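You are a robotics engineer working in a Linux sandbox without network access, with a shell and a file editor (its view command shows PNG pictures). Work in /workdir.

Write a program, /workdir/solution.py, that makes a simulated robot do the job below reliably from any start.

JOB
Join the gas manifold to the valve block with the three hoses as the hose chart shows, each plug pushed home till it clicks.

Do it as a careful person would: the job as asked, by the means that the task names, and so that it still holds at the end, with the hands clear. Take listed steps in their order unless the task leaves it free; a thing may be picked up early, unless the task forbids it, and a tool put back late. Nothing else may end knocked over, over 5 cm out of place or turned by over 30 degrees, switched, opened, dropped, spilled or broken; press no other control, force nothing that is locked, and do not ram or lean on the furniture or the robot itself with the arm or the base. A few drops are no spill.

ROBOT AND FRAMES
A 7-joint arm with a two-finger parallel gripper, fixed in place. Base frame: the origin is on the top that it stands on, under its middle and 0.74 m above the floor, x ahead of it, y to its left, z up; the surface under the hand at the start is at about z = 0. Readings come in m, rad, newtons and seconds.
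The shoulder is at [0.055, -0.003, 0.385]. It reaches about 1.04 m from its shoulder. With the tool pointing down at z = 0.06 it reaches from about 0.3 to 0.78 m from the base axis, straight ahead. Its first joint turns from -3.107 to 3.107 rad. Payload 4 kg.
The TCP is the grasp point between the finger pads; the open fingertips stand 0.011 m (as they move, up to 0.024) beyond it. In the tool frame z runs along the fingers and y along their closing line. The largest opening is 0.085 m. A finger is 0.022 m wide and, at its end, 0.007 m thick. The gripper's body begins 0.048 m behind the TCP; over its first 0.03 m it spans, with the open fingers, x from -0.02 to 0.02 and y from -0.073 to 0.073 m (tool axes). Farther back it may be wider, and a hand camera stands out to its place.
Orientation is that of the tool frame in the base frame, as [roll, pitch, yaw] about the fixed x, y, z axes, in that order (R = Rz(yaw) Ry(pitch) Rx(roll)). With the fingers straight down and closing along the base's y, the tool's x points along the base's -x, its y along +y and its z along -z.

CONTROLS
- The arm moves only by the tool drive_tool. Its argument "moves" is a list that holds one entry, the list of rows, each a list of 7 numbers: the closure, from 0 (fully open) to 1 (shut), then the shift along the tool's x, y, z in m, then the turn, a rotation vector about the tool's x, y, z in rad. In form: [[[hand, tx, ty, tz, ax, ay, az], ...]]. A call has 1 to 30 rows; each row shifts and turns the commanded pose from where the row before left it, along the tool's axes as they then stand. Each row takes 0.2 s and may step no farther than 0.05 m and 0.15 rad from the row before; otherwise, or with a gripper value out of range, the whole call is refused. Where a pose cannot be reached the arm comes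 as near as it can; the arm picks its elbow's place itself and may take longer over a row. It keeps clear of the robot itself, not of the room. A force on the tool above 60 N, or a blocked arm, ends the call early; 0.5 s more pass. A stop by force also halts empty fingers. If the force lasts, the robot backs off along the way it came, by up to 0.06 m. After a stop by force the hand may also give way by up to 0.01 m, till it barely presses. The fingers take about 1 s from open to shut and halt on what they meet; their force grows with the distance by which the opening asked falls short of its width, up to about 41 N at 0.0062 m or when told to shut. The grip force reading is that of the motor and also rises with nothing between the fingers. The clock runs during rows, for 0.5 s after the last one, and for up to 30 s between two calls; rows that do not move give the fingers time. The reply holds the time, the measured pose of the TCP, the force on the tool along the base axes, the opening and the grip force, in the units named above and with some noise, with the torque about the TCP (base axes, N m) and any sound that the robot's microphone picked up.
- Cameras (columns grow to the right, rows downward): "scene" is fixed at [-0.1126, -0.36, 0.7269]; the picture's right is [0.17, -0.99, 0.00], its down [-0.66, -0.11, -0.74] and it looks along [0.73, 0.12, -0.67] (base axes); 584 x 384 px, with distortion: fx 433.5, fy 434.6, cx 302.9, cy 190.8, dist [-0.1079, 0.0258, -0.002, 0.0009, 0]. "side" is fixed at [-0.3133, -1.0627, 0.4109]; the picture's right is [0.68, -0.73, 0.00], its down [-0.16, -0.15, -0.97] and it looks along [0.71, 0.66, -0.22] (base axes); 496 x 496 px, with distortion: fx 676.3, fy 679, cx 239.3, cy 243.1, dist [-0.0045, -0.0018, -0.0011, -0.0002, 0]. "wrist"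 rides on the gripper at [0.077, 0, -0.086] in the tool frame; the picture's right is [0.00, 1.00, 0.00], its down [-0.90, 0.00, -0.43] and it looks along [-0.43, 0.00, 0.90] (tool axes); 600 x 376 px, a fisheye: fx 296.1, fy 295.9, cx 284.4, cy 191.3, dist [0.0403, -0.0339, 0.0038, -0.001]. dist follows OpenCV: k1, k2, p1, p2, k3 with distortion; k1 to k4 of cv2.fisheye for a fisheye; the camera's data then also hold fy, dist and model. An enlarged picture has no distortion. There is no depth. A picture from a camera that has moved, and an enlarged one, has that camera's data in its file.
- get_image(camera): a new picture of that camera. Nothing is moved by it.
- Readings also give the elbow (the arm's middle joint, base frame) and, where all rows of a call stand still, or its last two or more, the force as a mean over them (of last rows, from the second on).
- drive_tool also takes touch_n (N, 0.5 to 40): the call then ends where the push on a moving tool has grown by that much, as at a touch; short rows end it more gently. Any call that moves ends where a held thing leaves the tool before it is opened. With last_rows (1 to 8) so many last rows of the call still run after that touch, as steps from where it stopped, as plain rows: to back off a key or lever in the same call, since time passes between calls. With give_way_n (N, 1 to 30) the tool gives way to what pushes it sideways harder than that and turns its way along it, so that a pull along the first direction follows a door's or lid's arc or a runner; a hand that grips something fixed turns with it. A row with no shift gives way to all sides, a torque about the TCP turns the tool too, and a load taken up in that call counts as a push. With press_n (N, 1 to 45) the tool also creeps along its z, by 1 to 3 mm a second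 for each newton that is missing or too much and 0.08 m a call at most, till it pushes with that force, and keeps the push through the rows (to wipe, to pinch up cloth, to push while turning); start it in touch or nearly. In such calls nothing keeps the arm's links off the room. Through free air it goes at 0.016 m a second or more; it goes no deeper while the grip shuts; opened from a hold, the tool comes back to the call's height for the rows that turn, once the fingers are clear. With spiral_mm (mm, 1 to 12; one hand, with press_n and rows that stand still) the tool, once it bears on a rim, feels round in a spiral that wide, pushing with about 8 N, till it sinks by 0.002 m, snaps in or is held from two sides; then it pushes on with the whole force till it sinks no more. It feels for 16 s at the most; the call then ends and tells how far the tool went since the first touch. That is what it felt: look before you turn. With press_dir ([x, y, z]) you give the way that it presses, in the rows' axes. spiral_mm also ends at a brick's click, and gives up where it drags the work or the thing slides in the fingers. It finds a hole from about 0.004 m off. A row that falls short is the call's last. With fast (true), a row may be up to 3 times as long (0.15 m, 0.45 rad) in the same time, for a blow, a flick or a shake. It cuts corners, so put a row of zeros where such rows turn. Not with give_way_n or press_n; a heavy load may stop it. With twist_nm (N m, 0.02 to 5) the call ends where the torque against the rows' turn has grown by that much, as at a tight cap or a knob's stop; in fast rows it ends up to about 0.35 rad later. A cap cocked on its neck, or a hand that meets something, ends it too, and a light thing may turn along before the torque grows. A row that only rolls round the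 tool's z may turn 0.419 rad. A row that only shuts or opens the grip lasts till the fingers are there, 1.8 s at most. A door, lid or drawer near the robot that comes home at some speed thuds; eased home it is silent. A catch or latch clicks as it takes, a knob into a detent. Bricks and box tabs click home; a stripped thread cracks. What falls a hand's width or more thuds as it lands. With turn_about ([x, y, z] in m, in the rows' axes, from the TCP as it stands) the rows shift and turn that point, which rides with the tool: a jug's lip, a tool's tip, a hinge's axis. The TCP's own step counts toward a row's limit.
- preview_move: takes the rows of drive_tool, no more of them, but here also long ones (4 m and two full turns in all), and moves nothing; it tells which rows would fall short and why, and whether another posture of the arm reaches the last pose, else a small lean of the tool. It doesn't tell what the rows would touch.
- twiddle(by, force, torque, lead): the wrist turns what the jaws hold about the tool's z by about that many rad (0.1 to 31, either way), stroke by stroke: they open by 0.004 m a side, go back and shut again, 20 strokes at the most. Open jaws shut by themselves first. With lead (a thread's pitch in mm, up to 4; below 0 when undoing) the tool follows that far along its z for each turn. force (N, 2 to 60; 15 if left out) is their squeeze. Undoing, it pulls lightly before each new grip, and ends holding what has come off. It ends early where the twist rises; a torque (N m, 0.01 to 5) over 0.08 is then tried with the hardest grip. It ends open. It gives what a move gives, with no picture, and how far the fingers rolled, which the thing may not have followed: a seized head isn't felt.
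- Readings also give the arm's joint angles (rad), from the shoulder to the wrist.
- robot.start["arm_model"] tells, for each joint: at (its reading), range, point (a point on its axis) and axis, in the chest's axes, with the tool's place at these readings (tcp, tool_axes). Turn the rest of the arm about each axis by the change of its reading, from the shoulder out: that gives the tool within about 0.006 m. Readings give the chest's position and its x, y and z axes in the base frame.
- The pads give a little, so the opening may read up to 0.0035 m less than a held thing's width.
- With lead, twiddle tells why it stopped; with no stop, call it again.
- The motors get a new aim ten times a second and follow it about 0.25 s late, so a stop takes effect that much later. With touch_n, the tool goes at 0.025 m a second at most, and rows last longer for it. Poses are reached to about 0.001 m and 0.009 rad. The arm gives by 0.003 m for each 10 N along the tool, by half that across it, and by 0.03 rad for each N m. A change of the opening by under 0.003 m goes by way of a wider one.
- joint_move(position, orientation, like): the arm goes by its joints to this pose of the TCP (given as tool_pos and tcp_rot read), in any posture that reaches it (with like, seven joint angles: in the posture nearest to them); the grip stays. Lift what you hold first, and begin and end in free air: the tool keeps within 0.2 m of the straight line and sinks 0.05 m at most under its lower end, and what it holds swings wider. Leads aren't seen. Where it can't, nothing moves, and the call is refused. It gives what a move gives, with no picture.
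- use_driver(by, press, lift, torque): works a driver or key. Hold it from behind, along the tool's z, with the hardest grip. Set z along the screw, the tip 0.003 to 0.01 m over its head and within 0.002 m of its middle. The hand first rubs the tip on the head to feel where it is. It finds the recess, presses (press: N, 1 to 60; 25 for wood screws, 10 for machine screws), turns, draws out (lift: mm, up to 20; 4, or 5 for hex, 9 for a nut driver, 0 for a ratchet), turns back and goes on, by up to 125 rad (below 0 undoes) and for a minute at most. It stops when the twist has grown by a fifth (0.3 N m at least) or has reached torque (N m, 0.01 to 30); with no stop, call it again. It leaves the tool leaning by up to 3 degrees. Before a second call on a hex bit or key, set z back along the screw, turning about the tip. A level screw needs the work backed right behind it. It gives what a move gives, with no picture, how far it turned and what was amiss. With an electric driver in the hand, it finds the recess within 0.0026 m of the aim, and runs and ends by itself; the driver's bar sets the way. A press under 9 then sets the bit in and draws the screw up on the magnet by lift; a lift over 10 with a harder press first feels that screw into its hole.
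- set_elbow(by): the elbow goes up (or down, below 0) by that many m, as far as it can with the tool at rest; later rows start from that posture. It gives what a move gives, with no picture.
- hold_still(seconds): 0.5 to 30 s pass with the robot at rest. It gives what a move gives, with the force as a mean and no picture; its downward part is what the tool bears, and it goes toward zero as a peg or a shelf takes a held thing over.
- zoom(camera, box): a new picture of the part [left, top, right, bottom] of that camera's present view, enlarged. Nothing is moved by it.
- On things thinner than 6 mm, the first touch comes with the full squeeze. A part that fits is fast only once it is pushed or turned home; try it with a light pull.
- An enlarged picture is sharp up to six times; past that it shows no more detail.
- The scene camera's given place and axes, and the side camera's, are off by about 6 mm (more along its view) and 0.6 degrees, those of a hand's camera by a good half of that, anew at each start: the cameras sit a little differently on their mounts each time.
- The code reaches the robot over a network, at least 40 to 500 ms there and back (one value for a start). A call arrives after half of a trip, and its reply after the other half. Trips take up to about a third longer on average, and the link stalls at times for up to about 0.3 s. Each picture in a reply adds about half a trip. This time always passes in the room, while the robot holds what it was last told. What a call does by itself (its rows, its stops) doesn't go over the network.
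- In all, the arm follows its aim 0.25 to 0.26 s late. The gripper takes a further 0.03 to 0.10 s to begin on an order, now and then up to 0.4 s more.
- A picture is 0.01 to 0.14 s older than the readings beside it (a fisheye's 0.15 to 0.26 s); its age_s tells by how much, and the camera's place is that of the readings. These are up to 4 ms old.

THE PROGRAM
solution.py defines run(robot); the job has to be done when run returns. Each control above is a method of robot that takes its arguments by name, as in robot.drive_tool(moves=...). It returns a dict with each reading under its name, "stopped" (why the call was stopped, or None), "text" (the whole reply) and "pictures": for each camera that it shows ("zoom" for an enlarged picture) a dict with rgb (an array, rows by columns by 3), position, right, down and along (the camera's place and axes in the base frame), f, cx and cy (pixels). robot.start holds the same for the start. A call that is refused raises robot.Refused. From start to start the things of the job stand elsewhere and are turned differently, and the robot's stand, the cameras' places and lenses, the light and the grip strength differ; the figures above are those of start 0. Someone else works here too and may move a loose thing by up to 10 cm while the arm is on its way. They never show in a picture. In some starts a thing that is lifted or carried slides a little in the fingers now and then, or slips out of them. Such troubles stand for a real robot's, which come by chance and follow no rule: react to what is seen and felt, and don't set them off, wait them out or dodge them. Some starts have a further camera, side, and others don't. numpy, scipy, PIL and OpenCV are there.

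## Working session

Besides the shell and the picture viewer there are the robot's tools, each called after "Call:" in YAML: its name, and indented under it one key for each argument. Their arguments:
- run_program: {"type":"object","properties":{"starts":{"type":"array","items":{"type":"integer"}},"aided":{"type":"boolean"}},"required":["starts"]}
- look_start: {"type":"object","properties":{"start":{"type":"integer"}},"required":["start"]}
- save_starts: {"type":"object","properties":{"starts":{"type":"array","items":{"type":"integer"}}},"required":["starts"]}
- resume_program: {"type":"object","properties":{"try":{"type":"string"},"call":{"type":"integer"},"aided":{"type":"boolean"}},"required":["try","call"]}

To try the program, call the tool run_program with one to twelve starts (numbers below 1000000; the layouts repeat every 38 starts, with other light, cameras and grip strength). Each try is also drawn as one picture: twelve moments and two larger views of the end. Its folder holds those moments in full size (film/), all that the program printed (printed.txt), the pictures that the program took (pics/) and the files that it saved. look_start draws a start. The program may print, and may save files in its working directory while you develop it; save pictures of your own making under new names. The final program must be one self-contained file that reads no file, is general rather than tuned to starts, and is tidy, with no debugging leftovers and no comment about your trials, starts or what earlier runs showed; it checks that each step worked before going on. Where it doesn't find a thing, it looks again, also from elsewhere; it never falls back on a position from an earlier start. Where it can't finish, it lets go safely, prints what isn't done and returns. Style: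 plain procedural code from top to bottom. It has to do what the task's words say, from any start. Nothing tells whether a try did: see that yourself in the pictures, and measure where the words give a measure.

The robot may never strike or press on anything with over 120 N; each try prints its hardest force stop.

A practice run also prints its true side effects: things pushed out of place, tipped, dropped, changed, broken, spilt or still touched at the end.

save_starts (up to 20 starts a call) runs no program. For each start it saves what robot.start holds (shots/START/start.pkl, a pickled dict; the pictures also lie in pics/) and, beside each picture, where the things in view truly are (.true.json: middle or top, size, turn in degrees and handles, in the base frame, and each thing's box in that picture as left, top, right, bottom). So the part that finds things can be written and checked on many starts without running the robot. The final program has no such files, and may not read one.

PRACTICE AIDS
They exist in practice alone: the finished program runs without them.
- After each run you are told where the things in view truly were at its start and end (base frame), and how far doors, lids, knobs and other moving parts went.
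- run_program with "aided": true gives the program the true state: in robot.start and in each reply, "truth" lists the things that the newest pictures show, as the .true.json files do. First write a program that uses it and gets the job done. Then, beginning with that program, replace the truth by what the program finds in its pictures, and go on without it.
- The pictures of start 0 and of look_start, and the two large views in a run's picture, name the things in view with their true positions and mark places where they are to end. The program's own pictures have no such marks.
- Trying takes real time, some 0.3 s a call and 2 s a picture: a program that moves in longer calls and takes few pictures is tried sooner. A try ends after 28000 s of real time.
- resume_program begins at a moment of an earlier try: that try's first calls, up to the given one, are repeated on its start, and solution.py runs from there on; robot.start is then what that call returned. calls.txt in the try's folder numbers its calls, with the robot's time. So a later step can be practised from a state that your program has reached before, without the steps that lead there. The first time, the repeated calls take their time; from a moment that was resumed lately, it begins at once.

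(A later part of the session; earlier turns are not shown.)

```bash
cd /workdir && cat src/e_act.py src/f_run.py src/z_dbg.py
```

```text
# ---------------------------------------------------------------- taking, carrying and plugging in

def to_tool(arm, plug):
    return dict(plug, centre=(plug["centre"] - arm["place"]) @ arm["frame"], axes=arm["frame"].T @ plug["axes"])


def to_base(arm, hold):
    return dict(hold, centre=arm["place"] + arm["frame"] @ hold["centre"], axes=arm["frame"] @ hold["axes"])


def holds_plug(arm):
    return 0.016 < arm["now"]["finger_gap"] < 0.0222


def let_go(arm, bench):
    """Open a little, and wider after a short rise so that no hose stays wedged between the fingers; then go straight up.
    If a hose has caught on them all the same, sink toward its pull till it drops off."""
    work_fingers(arm, min(arm["now"]["finger_gap"] + 0.012, 0.04))
    low = max(arm["place"][2], 0.04)
    move(arm, (arm["place"] + 0.02 * UP, arm["frame"]))
    if arm["now"]["finger_gap"] < 0.028:
        work_fingers(arm, 0.06 if hand_clearance(bench, arm["place"], arm["frame"], 0.06) > 0 else 0.03)
    for _ in range(5):
        move(arm, raised(arm, arm["place"], arm["frame"], TRAVEL_HEIGHT + 0.03), touch_n=4)
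        if not arm["now"]["stopped"]:
            break
        pull = np.array(arm["now"]["force"])
        if pull[2] < 0 and np.linalg.norm(pull) > 2.5:
            dbg("hooked %s" % arm["now"]["force"])  #DBG
            move(arm, (np.r_[arm["place"][:2] + 0.05 * pull[:2] / max(np.hypot(*pull[:2]), 2), low], arm["frame"]), touch_n=8)


def hover(arm, grip):
    """Bring the open fingers over a grip; False if they don't get there."""
    set_opening(arm, grip["opening"])
    pose = raised(arm, grip["place"], grip["frame"], grip["place"][2] + 0.065)
    return travel(arm, *pose) and trim(arm, *pose, tolerance=0.0015) < 0.005


def come_down(arm, grip):
    """Lower the open fingers by feel; False if they meet something on the way."""
    above = grip["place"] + 0.022 * UP
    if move(arm, (above, grip["frame"]), touch_n=6):
        trim(arm, above, grip["frame"])
        if move(arm, (grip["place"], grip["frame"]), touch_n=6):
            trim(arm, grip["place"], grip["frame"])
    return arm["place"][2] - grip["place"][2] < 0.002


def shut_on(arm, plug):
    """Grip the plug's body; its pose in the tool's axes, or None if the fingers hold something else."""
    work_fingers(arm, 0)
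    if not holds_plug(arm):
        return None
    hold = to_tool(arm, plug)
    nose = hold["axes"][:, 0] * [1, 0, 1] / np.hypot(*hold["axes"][::2, 0])
    return dict(hold, centre=hold["centre"] * [1, 0, 1], axes=np.column_stack([nose, [0, 1, 0], np.cross(nose, [0, 1, 0])]))


def perched_at(plug, seen):
    """Where a plug is if two sightings agree that it lies on top of something; else None."""
    eye, other_eye = plug["view"]["eye"], seen["view"]["eye"]
    sights = np.column_stack([plug["centre"] - eye, other_eye - seen["centre"]])
    shares = np.linalg.lstsq(sights, other_eye - eye, rcond=None)[0]
    centre = eye + shares[0] * sights[:, 0]
    agree = np.linalg.norm(eye + sights @ shares - other_eye) < 0.0015
    return centre if agree and 0.006 < centre[2] - RESTING_HEIGHT < 0.022 else None


def pick_up(arm, plug, grip):
    """Take the plug, after a last look that it still lies there, and draw it back if a hose is on its nose."""
    if not hover(arm, grip):
        return None
    view = look(arm, plug["centre"], 0.1)
    seen = fitted(view, dict(plug, view=view), (0.003, 0.002, 0.0015, 0.08, 0.05, 0.04))
    dbg("hover", view, seen)  #DBG
    perch = perched_at(plug, seen)
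    if seen["fit"] < 0.4 or (perch is None and np.linalg.norm(seen["centre"] - plug["centre"]) > 0.006):
        return None
    if perch is None:
        change = (seen["centre"] - plug["centre"]) * [1, 1, 0]
    else:
        change, seen["centre"] = perch - plug["centre"], perch
        dbg("perched %.3f" % perch[2])  #DBG
    hold = shut_on(arm, seen) if come_down(arm, dict(grip, place=grip["place"] + change)) else None
    if hold and grip["covered"]:
        dbg("covered")  #DBG
        move(arm, (arm["place"] - 0.03 * ahead(pointing(seen)) + 0.001 * UP, arm["frame"]), touch_n=4)
    return hold


def is_open_way(arm, bench, poses):
    """Whether the hand and a plug in it keep clear of the blocks on the way through these poses."""
    here, axes = poses[0]
    for step in [step for pair in zip(poses, poses[1:]) for step in steps_between(arm, *pair, 0.01)]:
        here, axes = here + axes @ step[:3], axes @ turn(step[3:])
        nose = here + axes @ [-0.045, 0, 0.02]
        if min(hand_clearance(bench, here, axes, 0.02), clearance(bench["boxes"], nose[None])) < 0.002:
            return False
    return True


def carry(arm, bench, place, frame, lowest=CARRY_HEIGHT):
    """Bring what is held to a pose, low but over the plugs that are home; a snag or a loss ends it."""
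    outward = -ahead(bench["heading"])
    for height, out in ((lowest, 0.0), (lowest, 0.06), (max(lowest, TRAVEL_HEIGHT + 0.02), 0.0)):
        start, end = raised(arm, arm["place"], arm["frame"], height), raised(arm, place, frame, height)
        poses = [start] + [raised(arm, start[0] + out * outward, start[1], height)] * (out > 0) + [end]
        if is_open_way(arm, bench, poses):
            break
    return move(arm, *poses, (place, frame), touch_n=SNAG)


def lined_up(arm, hold, port, distance):
    """The tool's pose with the held plug on the port's axis and its centre this far out, rolled as reach demands."""
    lean = np.arctan2(hold["axes"][2, 0], -hold["axes"][0, 0])
    for roll in sorted(np.linspace(-0.45, 0.45, 31), key=abs):
        frame = tool_frame(port["heading"], lean, roll)
        home = port["place"] - frame @ hold["centre"]
        if all(reaches_easily(arm, home - out * ahead(port["heading"]), frame) for out in (0.01, 0.06)):
            break
    return home - distance * ahead(port["heading"]), frame


def checked_hold(arm, hold):
    """How the plug sits in the fingers now; None if it isn't seen there."""
    expected = to_base(arm, hold)
    view = look(arm, expected["centre"], 0.075)
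    seen = fitted_any_roll(view, to_base(arm, hold), (0.004, 0.0005, 0.004, 0.08, 0.15, 0.015))
    dbg("hand", view, seen, expected)  #DBG
    if seen["fit"] < 0.45:
        return None
    # One picture tells the distance poorly, so a small change along the line of sight doesn't count.
    sight = (seen["centre"] - view["eye"]) / np.linalg.norm(seen["centre"] - view["eye"])
    doubt = np.clip((seen["centre"] - to_base(arm, hold)["centre"]) @ sight, -0.002, 0.002)
    return to_tool(arm, dict(seen, centre=seen["centre"] - doubt * sight))


def stands_out(plug, port):
    """How far a plug on the port's axis is from being home."""
    return (port["place"] - plug["centre"]) @ ahead(port["heading"]) - BODY_HALF


def push(arm, port, spiral=None):
    """Push toward the port, feeling round for its hole if a spiral's width in mm is given; True if the plug clicks."""
    arm["heard"] = ""
    way = arm["frame"].T @ ahead(port["heading"])
    if spiral:
        drive(arm, [np.zeros(6)] * 5, press_n=PUSH, press_dir=way.tolist(), spiral_mm=spiral)
    else:
        drive(arm, [np.r_[0.0015 * way, 0, 0, 0]] * 30, touch_n=PUSH)
    return "snap" in arm["heard"] or "click" in arm["heard"]


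def plug_at(arm, bench, port):
    """The plug that sticks in a port, as seen from in front; None if the port is empty."""
    set_opening(arm, 0.06)
    body = port["place"] - 0.02 * ahead(port["heading"])
    view = look_from(arm, bench, body, port["heading"], 1.15, 0.21, -0.03, 0.1)
    plug = max((fitted_any_roll(view, seated(port, out), (0.003, 0.0008, 0.0004, 0.08, 0.03, 0.02)) for out in (0.0, 0.008)),
               key=lambda found: found["fit"])
    spots = plug["centre"] + grid((-0.008, -0.004, 0), (-0.004, 0, 0.004), (0.008,)) @ turn(port["heading"] * UP).T
    tint = sample(view["maps"][port["colour"]], project(view, spots)).mean()
    dbg("port tint %.2f out %.1f" % (tint, 1000 * stands_out(plug, port)), view, plug)  #DBG
    return plug if plug["fit"] > 0.4 and tint > 0.4 else None


def push_again(arm, bench, plug, port):
    """Take a fresh grip on a plug that stands out of its port and push it on."""
    level = tool_frame(port["heading"], 0.3)
    hold = {"centre": level.T @ (0.011 * ahead(port["heading"]) - 0.012 * UP), "axes": level.T @ turn(port["heading"] * UP)}
    place, frame = lined_up(arm, hold, port, BODY_HALF + stands_out(plug, port))
    grip = {"place": place, "frame": frame, "opening": 0.034}
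    if hover(arm, grip) and come_down(arm, grip) and shut_on(arm, plug):
        push(arm, port)
    let_go(arm, bench)


def plug_in(arm, bench, hold, port):
    """Carry the held plug to its port, pulling a little harder each time its hose snags, and push it home.
    True if it went in; if not, the hand may still hold it."""
    if not any(holds_plug(arm) and carry(arm, bench, *lined_up(arm, hold, port, 0.058)) for _ in range(3)):
        return False
    for spiral in (4, 6, 8):
        hold = checked_hold(arm, hold) if holds_plug(arm) else None
        if hold is None:
            return False
        ready = lined_up(arm, hold, port, NOSE_END + 0.004)
        if hand_clearance(bench, *lined_up(arm, hold, port, BODY_HALF + 0.006), 0.02) < 0:
            return False
        if move(arm, lined_up(arm, hold, port, 0.045), ready, touch_n=SNAG):
            trim(arm, *ready, tolerance=0.0006)
        if not holds_plug(arm):
            return False
        home = push(arm, port, spiral)
        dbg("push %s clicked %s left %.1f: %s" % (port["name"], home, 1000 * stands_out(to_base(arm, hold), port), str(arm["now"]["stopped"])[:40]))  #DBG
        if not home and stands_out(to_base(arm, hold), port) < 0.009:
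            hold = checked_hold(arm, hold) or hold
            if stands_out(to_base(arm, hold), port) < 0.01:
                home = push(arm, port) or stands_out(to_base(arm, checked_hold(arm, hold) or hold), port) < 0.001
                dbg("second %s %s" % (home, arm["heard"]))  #DBG
        if home:
            let_go(arm, bench)
            return True
        move(arm, (arm["place"] - 0.028 * ahead(port["heading"]), arm["frame"]), touch_n=20)
    return False


def slide(arm, bench, place, frame):
    """Draw what is held along the bench toward a pose, first away from the blocks if they are near."""
    for out in (0.0, 0.03, 0.06):
        poses = [(arm["place"] - out * ahead(bench["heading"]), arm["frame"]), (place, frame)]
        if is_open_way(arm, bench, poses):
            dbg("slide %.2f" % out)  #DBG
            move(arm, *poses, touch_n=4)
            break


def set_down(arm, bench, plug):
    """Lay what is held in the open and let go. A plug that dangles from the fingers is carried higher and lands first;
    one that cannot be lifted from under other hoses is slid."""
    place, frame = clear_pose(arm, bench, plug)
    start, nose = arm["place"], frame @ arm["frame"].T @ ahead(pointing(plug))
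    dangling = max(0, apart(plug["centre"], start) - 0.05)
    if carry(arm, bench, place + (0.015 + dangling) * nose + (0.02 + dangling) * UP, frame, CARRY_HEIGHT + dangling):
        move(arm, (place, frame), touch_n=5)
    elif arm["now"]["finger_gap"] > 0.002:
        low = np.r_[arm["place"][:2], place[2] + 0.002], arm["frame"]
        if apart(start, arm["place"]) < 0.015:
            move(arm, low, touch_n=5)
            slide(arm, bench, place, frame)
        elif hand_clearance(bench, *low, 0.036) > 0:
            move(arm, low, touch_n=5)
    let_go(arm, bench)


def pinch(arm, grip):
    """Shut the fingers on a hose or a plug; if they stay empty, try higher up, where it would hang over another hose."""
    for rise in (0.0, 0.025):
        if rise:
            work_fingers(arm, grip["opening"])
            move(arm, (arm["place"] + rise * UP, arm["frame"]))
            dbg("higher")  #DBG
        if work_fingers(arm, 0.002) > 0.003:
            return arm["now"]["finger_gap"] < grip["thickness"] + 0.003
    return False


def shift(arm, bench, plug):
    """Move a plug that has no grip fit for plugging into the open, by any part of it or by its hose. False if there is no way."""
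    plug = dict(plug, view=look_down(arm, bench, plug, behind=0.08, size=0.32))
    grip = grip_for_shifting(arm, bench, plug)
    if grip is None:
        return False
    dbg("shift cost %.2f over %.3f" % (grip["cost"], grip["overhang"]), plug["view"], plug, grip=grip, course=hose_behind(plug, 0.25)); dbg("free %.3f" % grip["free"])  #DBG
    bench["failures"].append(grip["spot"])
    if hover(arm, grip) and come_down(arm, grip) and pinch(arm, grip):
        forward = ahead(grip["heading"])
        hold = to_tool(arm, dict(plug, centre=grip["spot"] + grip["overhang"] * forward, axes=turn(grip["heading"] * UP),
                                 pinned=grip["free"] < 0.08))
        draw = min(grip["overhang"], grip["free"] - 0.03, 0.1)
        drawn = within_reach(arm, arm["place"] + draw * (0.4 * UP - forward), arm["frame"])
        if draw > 0 and hand_clearance(bench, drawn, arm["frame"], grip["thickness"]) > 0.002:
            move(arm, (drawn, arm["frame"]), touch_n=3)
        set_down(arm, bench, to_base(arm, hold))
    else:
        dbg("hose not taken %s %s" % (arm["place"] - grip["place"], arm["now"]["finger_gap"]))  #DBG
        let_go(arm, bench)
    return True


def examine(arm, bench, rough):
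    """The plug as seen from near by and the grip to take it with; either may be None."""
    plug = look_closely(arm, bench, rough)
    if plug is None or plug["fit"] < 0.4 or failures_near(bench, plug["centre"], 0.012) > 1:
        return plug, None
    return plug, grip_for_plugging(arm, bench, plug)


def clear_away(arm, bench, rough):
    """Lay a plug where no other hose will come to lie. False if that could not be tried."""
    bench["cleared"].append(rough["colour"])
    plug, grip = examine(arm, bench, rough)
    if grip is None:
        return plug is not None and shift(arm, bench, plug)
    dbg("park cost %.2f" % grip["cost"], plug["view"], plug, grip=grip)  #DBG
    hold = pick_up(arm, plug, grip)
    if hold is None:
        let_go(arm, bench)
    else:
        set_down(arm, bench, to_base(arm, hold))
    return True


def connect(arm, bench, plug, grip):
    """Take a plug and push it into its port; if that fails, lay it down again."""
    port = plug["port"]
    dbg("take %s to %s cost %.2f open %.3f" % (plug["colour"], port["name"], grip["cost"], grip["opening"]), plug["view"], plug, grip=grip)  #DBG
    hold = pick_up(arm, plug, grip)
    port["filled"] = hold is not None and plug_in(arm, bench, hold, port)
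    if port["filled"]:
        bench["laid"] = []
    else:
        dbg("failed: hold %s gap %s stopped %s" % (hold is not None, arm["now"]["finger_gap"], arm["now"]["stopped"]))  #DBG
        bench["failures"].append(plug["centre"])
        if hold is not None and holds_plug(arm):
            set_down(arm, bench, to_base(arm, hold))
        else:
            let_go(arm, bench)


def next_step(arm, bench):
    """Plug in the handiest loose plug, first clearing away what its hose would cover; or else shift a plug
    that cannot be taken. False if nothing could be tried."""
    survey(arm, bench)
    dbg_survey(arm, bench, bench["plugs"])  #DBG
    awkward = []
    for rough in sorted(bench["plugs"], key=lambda plug: drawback(arm, bench, plug)):
        plug, grip = examine(arm, bench, rough)
        if grip is None:
            awkward += [plug] if plug else []
            continue
        in_danger = [other for other in others_than(bench, plug) if threat(plug, other) > 0.5]
        if not any(clear_away(arm, bench, other) for other in in_danger if bench["cleared"].count(other["colour"]) < 2):
            connect(arm, bench, plug, grip)
        return True
    if any(shift(arm, bench, plug) for plug in sorted(awkward, key=lambda plug: failures_near(bench, plug["centre"], 0.1))):
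        return True
    stand_ins = (hidden_end(arm, bench, colour) for colour in CHART if open_ports(bench, colour))
    return any(shift(arm, bench, stand_in) for stand_in in stand_ins if stand_in)


def check_ports(arm, bench):
    """See which ports are filled, and push on the plugs that stand out till all of them are flush."""
    for allowed in (0.001, 0.002, 0.002):
        for port in bench["ports"]:
            plug = plug_at(arm, bench, port)
            port["filled"] = plug is not None
            port["home"] = port["filled"] and stands_out(plug, port) < allowed
            if port["filled"] and not port["home"]:
                push_again(arm, bench, plug, port)
        if all(port["home"] == port["filled"] for port in bench["ports"]):
            break


# ---------------------------------------------------------------- the job

def wake(robot):
    """The arm's state, which every step reads and keeps up to date."""
    start = robot.start
    arm = {"robot": robot, "grip": 0.0, "heard": "", "mount": np.zeros(6),
           "shoulder": np.array(start["chest position"]) + np.array(start["arm_model"]["point"][1])}
    take(arm, start)
    lens = as_view(start["pictures"]["wrist"])
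    arm["lens"] = dict(lens, axes=arm["frame"].T @ lens["axes"])
    return arm


def find_bench(arm):
    """The ports and what stands round them, measured from near by; None if they are not found."""
    for _ in range(3):
        blocks = search_for_blocks(arm, arm["robot"].start["pictures"])
        blocks = blocks and measure_blocks(arm, blocks)
        if blocks:
            return lay_out(blocks)
    return None


def join_hoses(arm, bench):
    """Plug in one plug after another, look that all are home, and take the hand away."""
    DBG["bench"] = bench  #DBG
    idle = 0
    for _ in range(36):
        idle = 0 if next_step(arm, bench) else idle + 1
        if idle or all(port["filled"] for port in bench["ports"]):
            check_ports(arm, bench)
        if idle > 2 or all(port["filled"] for port in bench["ports"]):
            break
    else:
        check_ports(arm, bench)
    travel(arm, *raised(arm, bench["middle"] - 0.15 * ahead(bench["heading"]), tool_frame(bench["heading"]), 0.28))


def run(robot):
    arm, bench = wake(robot), None
    DBG["arm"] = arm  #DBG
    try:
        bench = find_bench(arm)
        if bench:
            join_hoses(arm, bench)
    except robot.Refused as refusal:
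        print(f"The robot refused a call: {refusal}")
        if bench:
            let_go(arm, bench)
    if bench is None:
        print("Not done: the ports of the manifold and the valve block were not found, so no hose is joined.")
        return
    missing = [f"{port['colour']} hose to {port['name']}" for port in bench["ports"] if not port["home"]]
    print("Not done: " + ", ".join(missing) + "." if missing else "All six plugs are home.")
    dbg_end()  #DBG


import pickle, time
DBG={"n":0,"log":[],"ims":[]}
def _uv(p):
    b=DBG["bench"]; d=p-b["middle"]; return -d@left_of(b["heading"]), -d@ahead(b["heading"])
def dbg(tag,view=None,plug=None,expected=None,grip=None,course=None):
    arm=DBG["arm"]; line="%.0f %s"%(arm["now"]["time_s"],tag)
    if plug is not None:
        line+=" %s uv(%.3f %.3f) h%.0f fit %.2f"%(plug["colour"],*_uv(plug["centre"]),np.degrees(wrap(pointing(plug)-DBG["bench"]["heading"])),plug.get("fit",0))
    if expected is not None:
        e=(plug["centre"]-expected["centre"])@expected["axes"]*1000
        r=np.degrees(Rotation.from_matrix(expected["axes"].T@plug["axes"]).as_rotvec())
        line+=" d(%.1f %.1f %.1f) r(%.0f %.0f %.0f) gap %.4f"%(*e,*r,arm["now"]["finger_gap"])
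    if view is not None:
        DBG["n"]+=1; line+=" #%d"%DBG["n"]
        im=np.ascontiguousarray(np.uint8(view["rgb"])[:,:,::-1])
        if plug is not None:
            pieces=visible_edges((view["eye"]-plug["centre"])@plug["axes"])
            cv2.polylines(im,list(np.int32(project(view,plug["centre"]+pieces@plug["axes"].T)*16)),False,(0,0,255),1,cv2.LINE_AA,4)
        for p,_ in course or []: cv2.circle(im,tuple(np.int32(project(view,p)).tolist()),2,(0,255,0),-1)
        if grip is not None:
            for s in (1,-1):
                q=np.array([[x,s*y,FINGERTIP] for x,y in ((-.011,grip["opening"]/2),(.011,grip["opening"]/2),(.011,grip["opening"]/2+.008),(-.011,grip["opening"]/2+.008))])
                cv2.polylines(im,[np.int32(project(view,grip["place"]+q@grip["frame"].T))],True,(0,255,0),1)
        cv2.putText(im,"%d %s"%(DBG["n"],tag[:28]),(5,24),0,0.8,(0,0,255),2)
        cv2.imwrite("d%03d.jpg"%DBG["n"],im)
        slim=lambda d: None if d is None else {k:v for k,v in d.items() if k not in("view","maps","rgb","partner")}
        DBG["log"].append((DBG["n"],tag,slim(view),slim(plug),slim(expected),slim(grip),arm["now"]["time_s"]))
    DBG.setdefault("lines",[]).append(line)
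    open("log.txt","a").write(line+"\n")
def dbg_survey(arm,bench,plugs):
    us,vs=np.meshgrid(np.arange(-0.4,0.4,0.001),np.arange(-0.1,0.4,0.001))
    cells=bench["middle"]-us[...,None]*left_of(bench["heading"])-vs[...,None]*ahead(bench["heading"])+0.009*UP
    im=np.zeros(us.shape+(3,),np.uint8); best=np.full(us.shape,9.0)
    for v in bench["views"]:
        px=project(v,cells); d=np.linalg.norm((cells-v["eye"])[...,:2],axis=-1)
        ok=(px>0).all(-1)&(px<599).all(-1)&(d<best); im[ok]=sample(v["rgb"],px)[ok][:,::-1]; best[ok]=d[ok]
    words=[]
    for p in plugs:
        u,v=_uv(p["centre"]); t=_uv(p["centre"]+0.035*p["axes"][:,0]); P=lambda u,v:(int((u+.4)*1000),int((v+.1)*1000))
        cv2.arrowedLine(im,P(u,v),P(*t),(0,0,255),1); c=drawback(arm,bench,p)
        cv2.putText(im,"%.1f"%c,P(u+.012,v),0,0.5,(0,0,255),1)
        words.append("%s(%.2f %.2f) l%.2f c%.1f"%(p["colour"][:3],u,v,p["likeness"],c))
    DBG["ims"].append(im); cv2.imwrite("s%02d.jpg"%len(DBG["ims"]),im)
    DBG["log"].append((0,"survey",[{k:x for k,x in v.items() if k not in("maps","rgb")} for v in bench["views"]],[p["filled"] for p in bench["ports"]],arm["now"]["time_s"]))
    pickle.dump((DBG["log"],{k:v for k,v in bench.items() if k not in("views","plugs")},dict({k:v for k,v in arm.items() if k in("mount","shoulder")},lens=dict(arm["lens"],rgb=np.zeros(arm["lens"]["rgb"].shape,np.uint8)))),open("data.pkl","wb"))
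    dbg("survey %d (%d views) "%(len(DBG["ims"]),len(bench["views"]))+" ".join(words))
def dbg_end():
    L=DBG["lines"]; c=lambda w:sum(w in l for l in L)
    print("takes",c(" take "),"failed",c("failed"),"parks",c(" park "),"shifts",c(" shift "),"pushes",c(" push "),"surveys",c(" survey "),"contorted",c("contorted"),"port looks",c(" port "))

def dbg_reply(r):
    t=r.get("text","")
    open("replies.txt","a").write("%.1f p%s f%s g%.4f j%s | %s | %s\n"%(r["time_s"],np.round(r["tool_pos"],3).tolist(),np.round(r["force"],0).tolist(),r["finger_gap"],np.round(r["joint angles"],2).tolist(),r.get("heard",""),r.get("stopped")))
    if r.get("heard") or "short" in t or (r.get("stopped") and "sank" not in r["stopped"]):
        open("log.txt","a").write("   %.0f * %s | %s | f%.0f %s\n"%(r["time_s"],r.get("heard",""),str(r.get("stopped"))[:70],np.linalg.norm(r["force"]),t[t.find("short")-40:t.find("short")+100].replace("\n"," ") if "short" in t else ""))
```

```bash
cd /workdir && cat src/b_blocks.py src/c_plugs.py
```

```text
# ---------------------------------------------------------------- finding the ports

def green_places(pictures):
    """Where the pictures show something green of the valve block's size, the likeliest first."""
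    found = []
    for picture in pictures.values():
        view = as_view(picture)
        mask = cv2.morphologyEx(np.uint8(colour_maps(view["rgb"])["green"] > 0.5), cv2.MORPH_OPEN, np.ones((3, 3)))
        mask = cv2.morphologyEx(mask, cv2.MORPH_CLOSE, np.ones((7, 7)))
        _, _, stats, middles = cv2.connectedComponentsWithStats(mask)
        for pixels, middle in zip(stats[1:, cv2.CC_STAT_AREA], middles[1:]):
            place = at_height(view, middle, 0.7 * BLOCK_HEIGHT)
            area = pixels * np.sum((place - view["eye"]) ** 2) / view["focal"].prod()
            if 0.002 < area < 0.05 and 0.3 < np.linalg.norm(place[:2]) < 0.95:
                found.append((area, place))
    return [place for _, place in sorted(found, key=lambda entry: -entry[0])]


def rings_in(view):
    """The brass rings with a dark hole: (place at the ports' height, whether on the dark green block)."""
    rings, colours = [], cv2.GaussianBlur(view["rgb"], (0, 0), 0.7)
    span = int(4 * RING_RADIUS * view["focal"][0] / (view["eye"][2] - PORT_HEIGHT))
    warmth = cv2.morphologyEx(np.log((colours[..., 0] + 8) / (colours[..., 2] + 8)), cv2.MORPH_TOPHAT, np.ones((span, span)))
    for level in (0.3, 0.5, 0.7):
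        for outline in cv2.findContours(np.uint8(warmth > level), cv2.RETR_LIST, cv2.CHAIN_APPROX_NONE)[0]:
            if len(outline) < 16:
                continue
            middle, (short, long), _ = cv2.fitEllipse(outline)
            place = at_height(view, middle, PORT_HEIGHT)
            width = long * np.linalg.norm(place - view["eye"]) / view["focal"][0]
            oval = cv2.contourArea(outline) > 0.9 * np.pi / 4 * short * long
            if oval and 1.6 < width / RING_RADIUS < 3.4:
                hole, ring, around = (np.median(sample(colours, middle + scale * (outline[:, 0] - middle))[:, 0])
                                      for scale in (0.1, 0.7, 1.4))
                if hole < 0.8 * ring and all(np.linalg.norm(place - other) > RING_RADIUS for other, _ in rings):
                    rings.append((place, around < 0.7 * ring))
    return rings


def blocks_in(view):
    """Each block with three rings in a row in this view, as [x, y, z of its middle port, heading into it]."""
    blocks, rings = {}, rings_in(view)
    for name in PORTS:
        places = [place for place, on_green in rings if on_green == (name == "valve block")]
        for left, middle, right in itertools.permutations(places, 3):
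            heading = np.arctan2(right[0] - left[0], left[1] - right[1])
            if (abs(np.linalg.norm(right - left) - 2 * PORT_PITCH) < 0.012
                    and np.linalg.norm((left + right) / 2 - middle) < 0.005
                    and (middle - view["eye"]) @ ahead(heading) > 0):
                blocks[name] = np.r_[middle, heading]
    return blocks


def search_for_blocks(arm, pictures):
    """Look at whatever is green from several sides; if that shows no ports, look all over the bench."""
    blocks = {}
    for side in (None, 0.0, 0.8, -0.8):
        if side is not None:
            place = arm["shoulder"] * [1, 1, 0] + 0.5 * ahead(side) + HIGH * UP
            go_upright(arm, place, tool_frame(side + np.pi / 2))
            pictures = {camera: arm["robot"].get_image(camera=camera)["pictures"][camera] for camera in pictures}
        for place in green_places(pictures)[:2]:
            outward = bearing(arm, place)
            for swing, back in ((0.0, 0.13), (0.45, 0.2), (-0.45, 0.06)):
                target = place - back * ahead(outward)
                go_upright(arm, *viewpoint(arm, target, outward + np.pi / 2 + swing, 0.9, 0.5, lean=0.1))
                blocks.update(blocks_in(look(arm, target, 0.56)))
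                if len(blocks) == len(PORTS):
                    return blocks
    return None


def ports_of(block):
    return block[:3] + np.outer([1, 0, -1], PORT_PITCH * left_of(block[3]))


def ring_pixel(view, place, heading):
    """The pixel of a ring's middle, from its outer edge as seen square on; None unless it is whole."""
    angles, radii = np.linspace(0, 2 * np.pi, 48, endpoint=False), np.linspace(0.0085, 0.0165, 41)
    spokes = np.outer(np.cos(angles), left_of(heading)) + np.outer(np.sin(angles), UP)
    colours = cv2.GaussianBlur(view["rgb"], (0, 0), 1.0)
    for _ in range(3):
        profiles = sample(colours, project(view, place + spokes[:, None] * radii[:, None]))
        inside, outside = np.median(profiles[:, :5], axis=1), np.median(profiles[:, -5:], axis=1)
        contrast = (inside - outside)[:, None]
        share = np.sum((profiles - outside[:, None]) * contrast, axis=2) / (np.sum(contrast ** 2, axis=2) + 1e-6)
        edge = radii[0] + np.trapezoid(np.clip(share, 0, 1), radii, axis=1)
        terms = np.c_[np.cos(angles), np.sin(angles), np.ones(len(angles))]
        circle = np.linalg.lstsq(terms, edge, rcond=None)[0]
        place = place + circle[0] * left_of(heading) + circle[1] * UP
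    whole = np.std(edge - terms @ circle) < 0.0004 and abs(circle[2] - RING_RADIUS) < 0.002
    return project(view, place) if whole else None


def measure_blocks(arm, blocks):
    """Measure both blocks from near by, and with them how the hand camera sits on its mount."""
    sightings = []
    for name, angles in (("valve block", ((0.2, 0.95), (-0.6, 0.6), (-0.2, 0.8), (0.0, 0.6))),
                         ("manifold", ((-0.5, 0.95), (0.6, 0.6), (0.2, 0.8), (0.0, 0.6)))):
        good_views = 0
        for swing, dip in angles:
            block = blocks[name]
            travel(arm, *viewpoint(arm, block[:3], block[3] + swing, dip, 0.17 + 0.055 / np.sin(dip) ** 2))
            view = look(arm, block[:3], 0.17)
            seen = blocks_in(view).get(name)
            pixels = [] if seen is None else [ring_pixel(view, port, seen[3]) for port in ports_of(seen)]
            if pixels and all(pixel is not None for pixel in pixels):
                sightings.append((name, view, np.array(pixels)))
                good_views += 1
            if good_views == 2:
                break
        else:
            return None

    def misses(guess):
        placed = dict(zip(PORTS, guess[6:].reshape(2, 4)))
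        pixels = [project(remounted(view, guess[:6]), ports_of(placed[name])) - seen for name, view, seen in sightings]
        heights = guess[[8, 12]] - PORT_HEIGHT
        return np.r_[np.ravel(pixels) / 0.4, guess[:3] / [0.004, 0.004, 0.008], guess[3:6] / 0.006, heights / 0.0003]

    fit = least_squares(misses, np.r_[np.zeros(6), blocks["manifold"], blocks["valve block"]], x_scale=0.001)
    open("log.txt","a").write("cal %s %s %s\n" % ((fit.x[:3] * 1000).round(1), np.degrees(fit.x[3:6]).round(2), np.sqrt(np.mean(fit.fun ** 2)).round(2)))  #DBG
    if np.sqrt(np.mean(fit.fun ** 2)) > 5:
        return None
    arm["mount"] = fit.x[:6]
    return dict(zip(PORTS, fit.x[6:].reshape(2, 4)))


def lay_out(blocks):
    """The ports with the colour that the chart gives each, and boxes (place, heading, low, high) round what stands there."""
    colours = {name: colour for colour, names in CHART.items() for name in names}
    ports = [{"name": name, "colour": colours[name], "place": place, "heading": block[3], "filled": False, "home": False}
             for label, block in blocks.items() for name, place in zip(PORTS[label], ports_of(block))]
    (left, left_heading), (right, heading) = [(block[:3] * [1, 1, 0], block[3]) for block in blocks.values()]
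    middle = (left + right) / 2
    boxes = [(left, left_heading, (0, -0.09, -1), (0.08, 0.09, BLOCK_HEIGHT)),
             (left, left_heading, (0.025, -0.08, -1), (0.08, 0.08, KNOB_HEIGHT)),
             (right, heading, (0, -0.145, -1), (0.08, 0.09, BLOCK_HEIGHT)),
             (right, heading, (0.03, -0.13, -1), (0.08, 0.075, KNOB_HEIGHT)),
             (right, heading, (-0.022, -0.117, -1), (0, -0.103, 0.052)),  # the vent
             (middle, heading, (0.11, -0.3, -1), (0.4, 0.3, 0.2)),  # the chart, which leans back
             (middle, heading, (0.16, -0.3, -1), (0.4, 0.3, 0.34)),
             (np.zeros(3), 0.0, (-0.13, -0.22, -1), (0.13, 0.22, 0.12))]  # the robot's stand
    return {"ports": ports, "boxes": boxes, "middle": middle, "heading": heading, "views": [], "plugs": [],
            "failures": [], "cleared": [], "laid": []}


def clearance(boxes, points):
    """How far the nearest of the points is from the boxes; below zero inside one."""
    gaps = []
    for place, heading, low, high in boxes:
        local = (points - place) @ turn(heading * UP)
        gaps.append(np.maximum(low - local, local - high).max(axis=-1).min())
    return min(gaps)


def hand_clearance(bench, place, frame, opening):
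    plugs = [(port["place"], port["heading"], (-0.048, -BODY_RADIUS, -1), (0, BODY_RADIUS, BODY_RADIUS))
             for port in bench["ports"] if port["filled"]]
    return clearance(bench["boxes"] + plugs, place + hand_points(opening) @ frame.T)


def look_from(arm, bench, target, heading, dip, distance, lean, size):
    """Go to a viewpoint, or as near to it as the blocks and the chart allow, and look."""
    place, frame = viewpoint(arm, target, heading, dip, distance, lean)
    for _ in range(20):
        if hand_clearance(bench, place, frame, OPENING) > 0.008:
            break
        place = within_reach(arm, place + 0.005 * UP - 0.01 * ahead(bench["heading"]), frame)
    travel(arm, place, frame)
    return look(arm, target, size)


# ---------------------------------------------------------------- finding the plugs

def likeness(view, colour, guesses):
    """How much the view looks like a level plug at each guess [x, y, heading], from 0 to 1."""
    x, y, cos, sin = guesses[:, :1], guesses[:, 1:2], np.cos(guesses[:, 2:]), np.sin(guesses[:, 2:])

    def seen(name, along_mm, across_mm):
        along, across = grid(along_mm, across_mm).T / 1000
        points = np.broadcast_arrays(x + cos * along - sin * across, y + sin * along + cos * across, RESTING_HEIGHT)
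        return sample(view["maps"][name], project(view, np.stack(points, axis=-1))).mean(axis=1)

    body = seen(colour, (-10, -5, 0, 5, 10), (-7.5, 0, 7.5))
    beside = (seen(colour, (-9, 0, 9), (-15, 15)) + seen(colour, (-23, 23), (-10, 10))) / 2
    nose = np.minimum(1, 2 * seen("brass", (19, 22, 25), (-1.5, 1.5)))
    ferrule = np.minimum(1, 1.5 * seen("brass", (-16, -20), (-3, 0, 3)))
    hose = seen(colour, (-28, -33, -38), (0,))
    beyond = seen(colour, (33, 38), (-2, 2))
    return body ** 2 * (1 - beside) * (0.2 + 0.4 * nose + 0.4 * ferrule) * (0.6 + 0.4 * hose) * (1 - 0.4 * beyond)


def plugs_in(view, colour, around, radius):
    """The plugs of a colour that lie within a radius of a place, the clearest first."""
    steps = np.arange(-radius, radius, 0.003)
    cells = np.c_[around[:2] + grid(steps, steps), np.full(len(steps) ** 2, RESTING_HEIGHT)]
    tinted, brass = (sample(view["maps"][name], project(view, cells)).reshape(len(steps), -1) for name in (colour, "brass"))
    hopeful = (cv2.blur(tinted, (5, 5)) > 0.6) & (cv2.dilate(brass, np.ones((15, 15))) > 0.4)
    guesses = np.array([[x, y, heading] for x, y, _ in cells[hopeful.ravel()] for heading in np.arange(0, 6.28, 0.175)])
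    plugs = []
    scores = likeness(view, colour, guesses) if len(guesses) else np.zeros(1)
    while scores.max() > 0.12:
        near = guesses[scores.argmax()] + grid(*[np.linspace(-0.003, 0.003, 7)] * 2, np.linspace(-0.2, 0.2, 11))
        fine = likeness(view, colour, near)
        x, y, heading = np.average(near, axis=0, weights=(fine / fine.max()) ** 40)
        plugs.append({"colour": colour, "centre": np.array([x, y, RESTING_HEIGHT]), "axes": turn(heading * UP),
                      "likeness": fine.max()})
        scores[np.linalg.norm(guesses[:, :2] - [x, y], axis=1) < 0.02] = 0
    return [plug for plug in plugs if plug["likeness"] > 0.2]


def inside_plug(points):
    """Whether points, in the plug's own axes, are within it or its hose."""
    along, across, up = np.moveaxis(points, -1, 0)
    corner = np.maximum(abs(up) / 0.866, abs(across) + abs(up) * 0.577)
    radius = np.interp(along, [FERRULE_END - 1e-4, FERRULE_END, -BODY_HALF, BODY_HALF, NOSE_END, NOSE_END + 1e-4],
                       [HOSE_RADIUS, *FERRULE_RADII[::-1], NOSE_RADIUS, NOSE_RADIUS, 0])
    return ((abs(along) < BODY_HALF) & (corner < BODY_RADIUS - 0.0002)) | (np.hypot(across, up) < radius - 0.0003)


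def visible_edges(eye):
    """Short pieces of the plug's edges and outline that show from the eye, all in the plug's axes."""
    def circle(along, radius, count):
        angles = np.linspace(0, 2 * np.pi, count + 1)
        return np.c_[np.full(count + 1, along), radius * np.cos(angles), radius * np.sin(angles)]

    back, front = circle(-BODY_HALF, BODY_RADIUS, 6), circle(BODY_HALF, BODY_RADIUS, 6)
    side = np.array([0, -eye[2], eye[1]]) / np.hypot(eye[1], eye[2])
    lines = list(zip(back[1:], front[1:]))
    for rim in (back, front, circle(-BODY_HALF, FERRULE_RADII[0], 18), circle(FERRULE_END, FERRULE_RADII[1], 12)):
        lines += zip(rim, rim[1:])
    tip = circle(NOSE_END - 0.0006, NOSE_RADIUS - 0.0003, 18)
    lines += [(first, second) for first, second in zip(tip, tip[1:]) if (first + second)[1:] @ eye[1:] > 0] * 2
    for way in (side, -side):
        lines += [([-BODY_HALF, 0, 0] + FERRULE_RADII[0] * way, [FERRULE_END, 0, 0] + FERRULE_RADII[1] * way),
                  ([BODY_HALF, 0, 0] + NOSE_RADIUS * way, [NOSE_END - 0.001, 0, 0] + NOSE_RADIUS * way)]
    pieces = []
    for first, second in lines:
        marks = np.linspace(first, second, 2 + int(np.linalg.norm(second - first) / 0.0016))
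        pieces += zip(marks, marks[1:])
    pieces = np.array(pieces)
    middles = pieces.mean(axis=1, keepdims=True)
    hidden = inside_plug(middles + np.linspace(0.001, 0.04, 60)[:, None] * eye / np.linalg.norm(eye)).any(axis=1)
    return pieces[~hidden]


def edge_maps(view, pixel_size):
    """The edges of a picture by direction, faint ones counting nearly as much as strong ones."""
    shades = cv2.GaussianBlur(np.log(view["rgb"] + 20), (0, 0), max(0.8, 0.00025 / pixel_size))
    down, right = np.gradient(shades, pixel_size, axis=(0, 1))
    tensor = np.stack([np.sum(first * second, axis=2) for first, second in ((right, right), (right, down), (down, down))], -1)
    strength = np.sqrt(tensor[..., :1] + tensor[..., 2:]) + 1e-6
    return np.float32(tensor / (strength * (strength + 150)))


def fitted(view, plug, spread):
    """The plug moved till its edges lie on the picture's; spread is its likely shift and turn in its own axes."""
    pixel_size = ((plug["centre"] - view["eye"]) @ view["axes"][:, 2]) / view["focal"][0]
    edges, chance = edge_maps(view, pixel_size), np.random.default_rng(0)
    change, scatter = np.zeros(6), np.diag(np.square(spread))
    for blur in (0.0012, 0.0009, 0.0006, 0.0004, 0.0003, 0.0002, 0.0001, 0.0001):
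        centre, axes = plug["centre"] + plug["axes"] @ change[:3], plug["axes"] @ turn(change[3:])
        pieces = visible_edges((view["eye"] - centre) @ axes)
        run_x, run_y = np.diff(project(view, centre + pieces @ axes.T), axis=1)[:, 0].T
        across = np.c_[run_y ** 2 - run_x ** 2, -4 * run_x * run_y, run_x ** 2 - run_y ** 2] / np.hypot(run_x, run_y)[:, None]
        tries = chance.multivariate_normal(change, scatter, 1200)
        points = tries[:, None, :3] + pieces.mean(axis=1) @ turn(tries[:, 3:]).transpose(0, 2, 1)
        pixels = project(view, plug["centre"] + points @ plug["axes"].T)
        found = sample(cv2.GaussianBlur(edges, (0, 0), blur / pixel_size), pixels)
        scores = np.maximum(0, np.sum(found * across, axis=2)).sum(axis=1) / np.hypot(run_x, run_y).sum()
        best = tries[np.argsort(0.004 * np.sum((tries / spread) ** 2, axis=1) - scores / scores.max())[:60]]
        change, scatter = best.mean(axis=0), 1.5 * np.cov(best.T)
    return dict(plug, centre=plug["centre"] + plug["axes"] @ change[:3], axes=plug["axes"] @ turn(change[3:]), fit=scores.max())


def fitted_any_roll(view, plug, spread):
    rolled = [dict(plug, axes=plug["axes"] @ turn([roll, 0, 0])) for roll in np.radians([0, 15, 30, -15])]
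    return max((fitted(view, guess, spread) for guess in rolled), key=lambda found: found["fit"])


def open_ports(bench, colour):
    return [port for port in bench["ports"] if port["colour"] == colour and not port["filled"]]


def seated(port, out=0.0):
    """The plug that belongs in a port, as it is when it stands this far out of it."""
    return {"colour": port["colour"], "centre": port["place"] - (BODY_HALF + out) * ahead(port["heading"]),
            "axes": turn(port["heading"] * UP)}


def pair_up(bench, plugs):
    """Give each plug its port, and its partner at the hose's other end. Of two, the left one goes to the manifold."""
    for plug in plugs:
        partners = [other for other in plugs if other["colour"] == plug["colour"] and other is not plug]
        divide = partners[0]["centre"] if partners else bench["middle"]
        plug["port"] = open_ports(bench, plug["colour"])[0 if (plug["centre"] - divide) @ left_of(bench["heading"]) > 0 else -1]
        partners += [seated(port) for port in bench["ports"] if port["colour"] == plug["colour"] and port is not plug["port"]]
        plug["partner"] = partners[0]


def is_loose(plug):
    return "port" in plug


def on_bench(view, place):
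    """Whether wood shows round a place."""
    return sample(view["maps"]["wood"], project(view, place + 0.03 * ahead(np.linspace(0, 2 * np.pi, 24)))).mean() > 0.2


def loose_plugs_in(bench, view, colour, around, radius):
    """The plugs in a view, without what is only a block or a plug that is already home."""
    at_home = [at_height(view, project(view, seated(port)["centre"]), RESTING_HEIGHT)
               for port in bench["ports"] if port["filled"] and port["colour"] == colour]
    return [plug for plug in plugs_in(view, colour, around, radius)
            if on_bench(view, plug["centre"]) and clearance(bench["boxes"][:4], np.linspace(plug["centre"], view["eye"], 60)) > 0
            and all(np.linalg.norm(plug["centre"] - place) > 0.02 for place in at_home)]


def survey(arm, bench):
    """Look over the bench, from further places while some are missing, for the plugs that are still loose."""
    heading, seen = bench["heading"], []
    bench["views"] = []
    set_opening(arm, OPENING)
    nearer = 1 if (arm["place"] - bench["middle"]) @ left_of(heading) > 0 else -1
    for aside, out in ((0.13 * nearer, 0.14), (-0.13 * nearer, 0.14), (0, 0.06), (0.3, 0.02), (0, 0.3), (-0.3, 0.05)):
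        target = bench["middle"] + aside * left_of(heading) - out * ahead(heading)
        view = look_from(arm, bench, target, heading, 1.52, 0.38, -0.3, 0.47)
        bench["views"].append(view)
        plugs = []
        for colour in CHART:
            for plug in loose_plugs_in(bench, view, colour, target, 0.33):
                seen.append(dict(plug, view=view, merit=plug["likeness"] - np.linalg.norm((plug["centre"] - view["eye"])[:2])))
            distinct = []
            for plug in sorted(seen, key=lambda plug: -plug["merit"]):
                if plug["colour"] == colour and all(apart(plug["centre"], other["centre"]) > 0.024 for other in distinct):
                    distinct.append(plug)
            plugs += distinct[:len(open_ports(bench, colour))]
        missing = sum(not port["filled"] for port in bench["ports"]) - sum(plug["likeness"] > 0.5 for plug in plugs)
        if len(bench["views"]) > 1 and not missing:
            break
    for plug in plugs:
        plug["under"] = hoses_over(plug)
    pair_up(bench, plugs)
    bench["plugs"] = plugs


def look_down(arm, bench, plug, behind=0.02, size=0.22):
    set_opening(arm, OPENING)
    target = plug["centre"] - behind * ahead(pointing(plug))
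    return look_from(arm, bench, target, pointing(plug), np.pi / 2 + 0.08, 0.14 + size / 2, -0.3, size)


def look_closely(arm, bench, plug):
    """The plug as seen from straight above, with that view; None if it isn't there."""
    view = look_down(arm, bench, plug)
    for guess in loose_plugs_in(bench, view, plug["colour"], plug["centre"], 0.025)[:1]:
        either_way = [dict(guess, axes=guess["axes"] @ turn(end * UP)) for end in (0, np.pi)]
        found, flipped = (fitted_any_roll(view, way, (0.002, 0.0015, 0.0005, 0.08, 0.04, 0.06)) for way in either_way)
        dbg("close l%.2f %.2f/%.2f" % (guess["likeness"], found["fit"], flipped["fit"]), view, found)  #DBG
        if flipped["fit"] > found["fit"] + 0.15 * guess["likeness"]:
            found = flipped
        if found["fit"] > 0.4:
            return {**plug, **found, "view": view}
        if guess["likeness"] > 0.4:
            return {**plug, **guess, "view": view, "fit": found["fit"]}
    return None


def hose_behind(plug, length):
    """Places along the hose from the plug on, also where it runs under others, each with the heading toward the plug."""
    view = plug["view"]
    scale = view["focal"][0] / view["eye"][2]
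    slender = cv2.morphologyEx(view["maps"][plug["colour"]], cv2.MORPH_TOPHAT, np.ones((int(0.013 * scale),) * 2))
    hoses = np.max([view["maps"][colour] for colour in CHART], axis=0)
    doubt = ramp(cv2.GaussianBlur(np.maximum(slender, 0.4 * hoses), (0, 0), 0.0015 * scale), 0.85, 0)
    start = plug["centre"] + FERRULE_END * ahead(pointing(plug))
    courses, scores = np.array([[[start[0], start[1], RESTING_HEIGHT - HOSE_RADIUS, pointing(plug)]]]), np.zeros(1)
    best, best_score, bends = courses[0], 0.0, np.linspace(-0.3, 0.3, 13)
    while 0.006 * courses.shape[1] < length and scores[0] > best_score - 2:
        headings = courses[:, -1, 3:] + bends
        places = courses[:, -1:, :3] - 0.006 * ahead(headings)
        totals = (scores[:, None] + 0.5 - sample(doubt, project(view, places)) - 5 * bends ** 2).ravel()
        ends, order = np.dstack([places, headings]).reshape(-1, 4), np.argsort(-totals)
        distinct = np.unique(np.round(ends[order] / [0.001, 0.001, 1, 0.05]), axis=0, return_index=True)[1]
        kept = order[np.sort(distinct)[:300]]
        courses, scores = np.concatenate([courses[kept // len(bends)], ends[kept, None]], axis=1), totals[kept]
        if sample(np.ones_like(doubt), project(view, courses[0, -1:, :3])) < 1:
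            break
        if scores[0] > best_score:
            best, best_score = courses[0], scores[0]
    return [(entry[:3], entry[3]) for entry in best[1:]]


def hoses_over(plug):
    """The colours of the hoses that lie across the stretch of hose behind a plug."""
    view = plug["view"]
    spots = [place + along * ahead(heading) for place, heading in hose_behind(plug, 0.25) for along in (0, 0.002, 0.004)]
    if not spots:
        return []
    shown = {colour: sample(view["maps"][colour], project(view, spots)) > 0.5 for colour in CHART}
    return [colour for colour in CHART if np.sum(shown[colour] & ~shown[plug["colour"]]) > 1]


def hidden_end(arm, bench, colour):
    """Follow a hose from a known end to where it goes out of sight; a stand-in for the plug that must be there."""
    loose = [plug for plug in bench["plugs"] if plug["colour"] == colour]
    known = [seated(port) for port in bench["ports"] if port["colour"] == colour and port["filled"]] + loose
    if not known:
        return None
    set_opening(arm, OPENING)
    target = (bench["middle"] + known[0]["centre"] * [1, 1, 0]) / 2 - 0.13 * ahead(bench["heading"])
    view = look_from(arm, bench, target, bench["heading"], np.pi / 2, 0.46, -0.4, 0.7)
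    ferrule = at_height(view, project(view, known[0]["centre"] + FERRULE_END * known[0]["axes"][:, 0]), RESTING_HEIGHT)
    course = hose_behind(dict(known[0], centre=ferrule - FERRULE_END * known[0]["axes"][:, 0], view=view), 0.45)
    course = list(itertools.takewhile(lambda entry: on_bench(view, entry[0]) and clearance(bench["boxes"], entry[0][None]) > 0.01,
                                      course[10:]))
    dbg("course %d" % len(course), view, course=course)  #DBG
    if len(course) < 12:
        return None
    place, heading = course[-3]
    stand_in = {"colour": colour, "centre": place + FERRULE_END * ahead(heading), "axes": turn((heading + np.pi) * UP),
                "fit": 0, "under": []}
    pair_up(bench, [stand_in] + [plug for plug in loose if plug is known[0]])
    return stand_in
```

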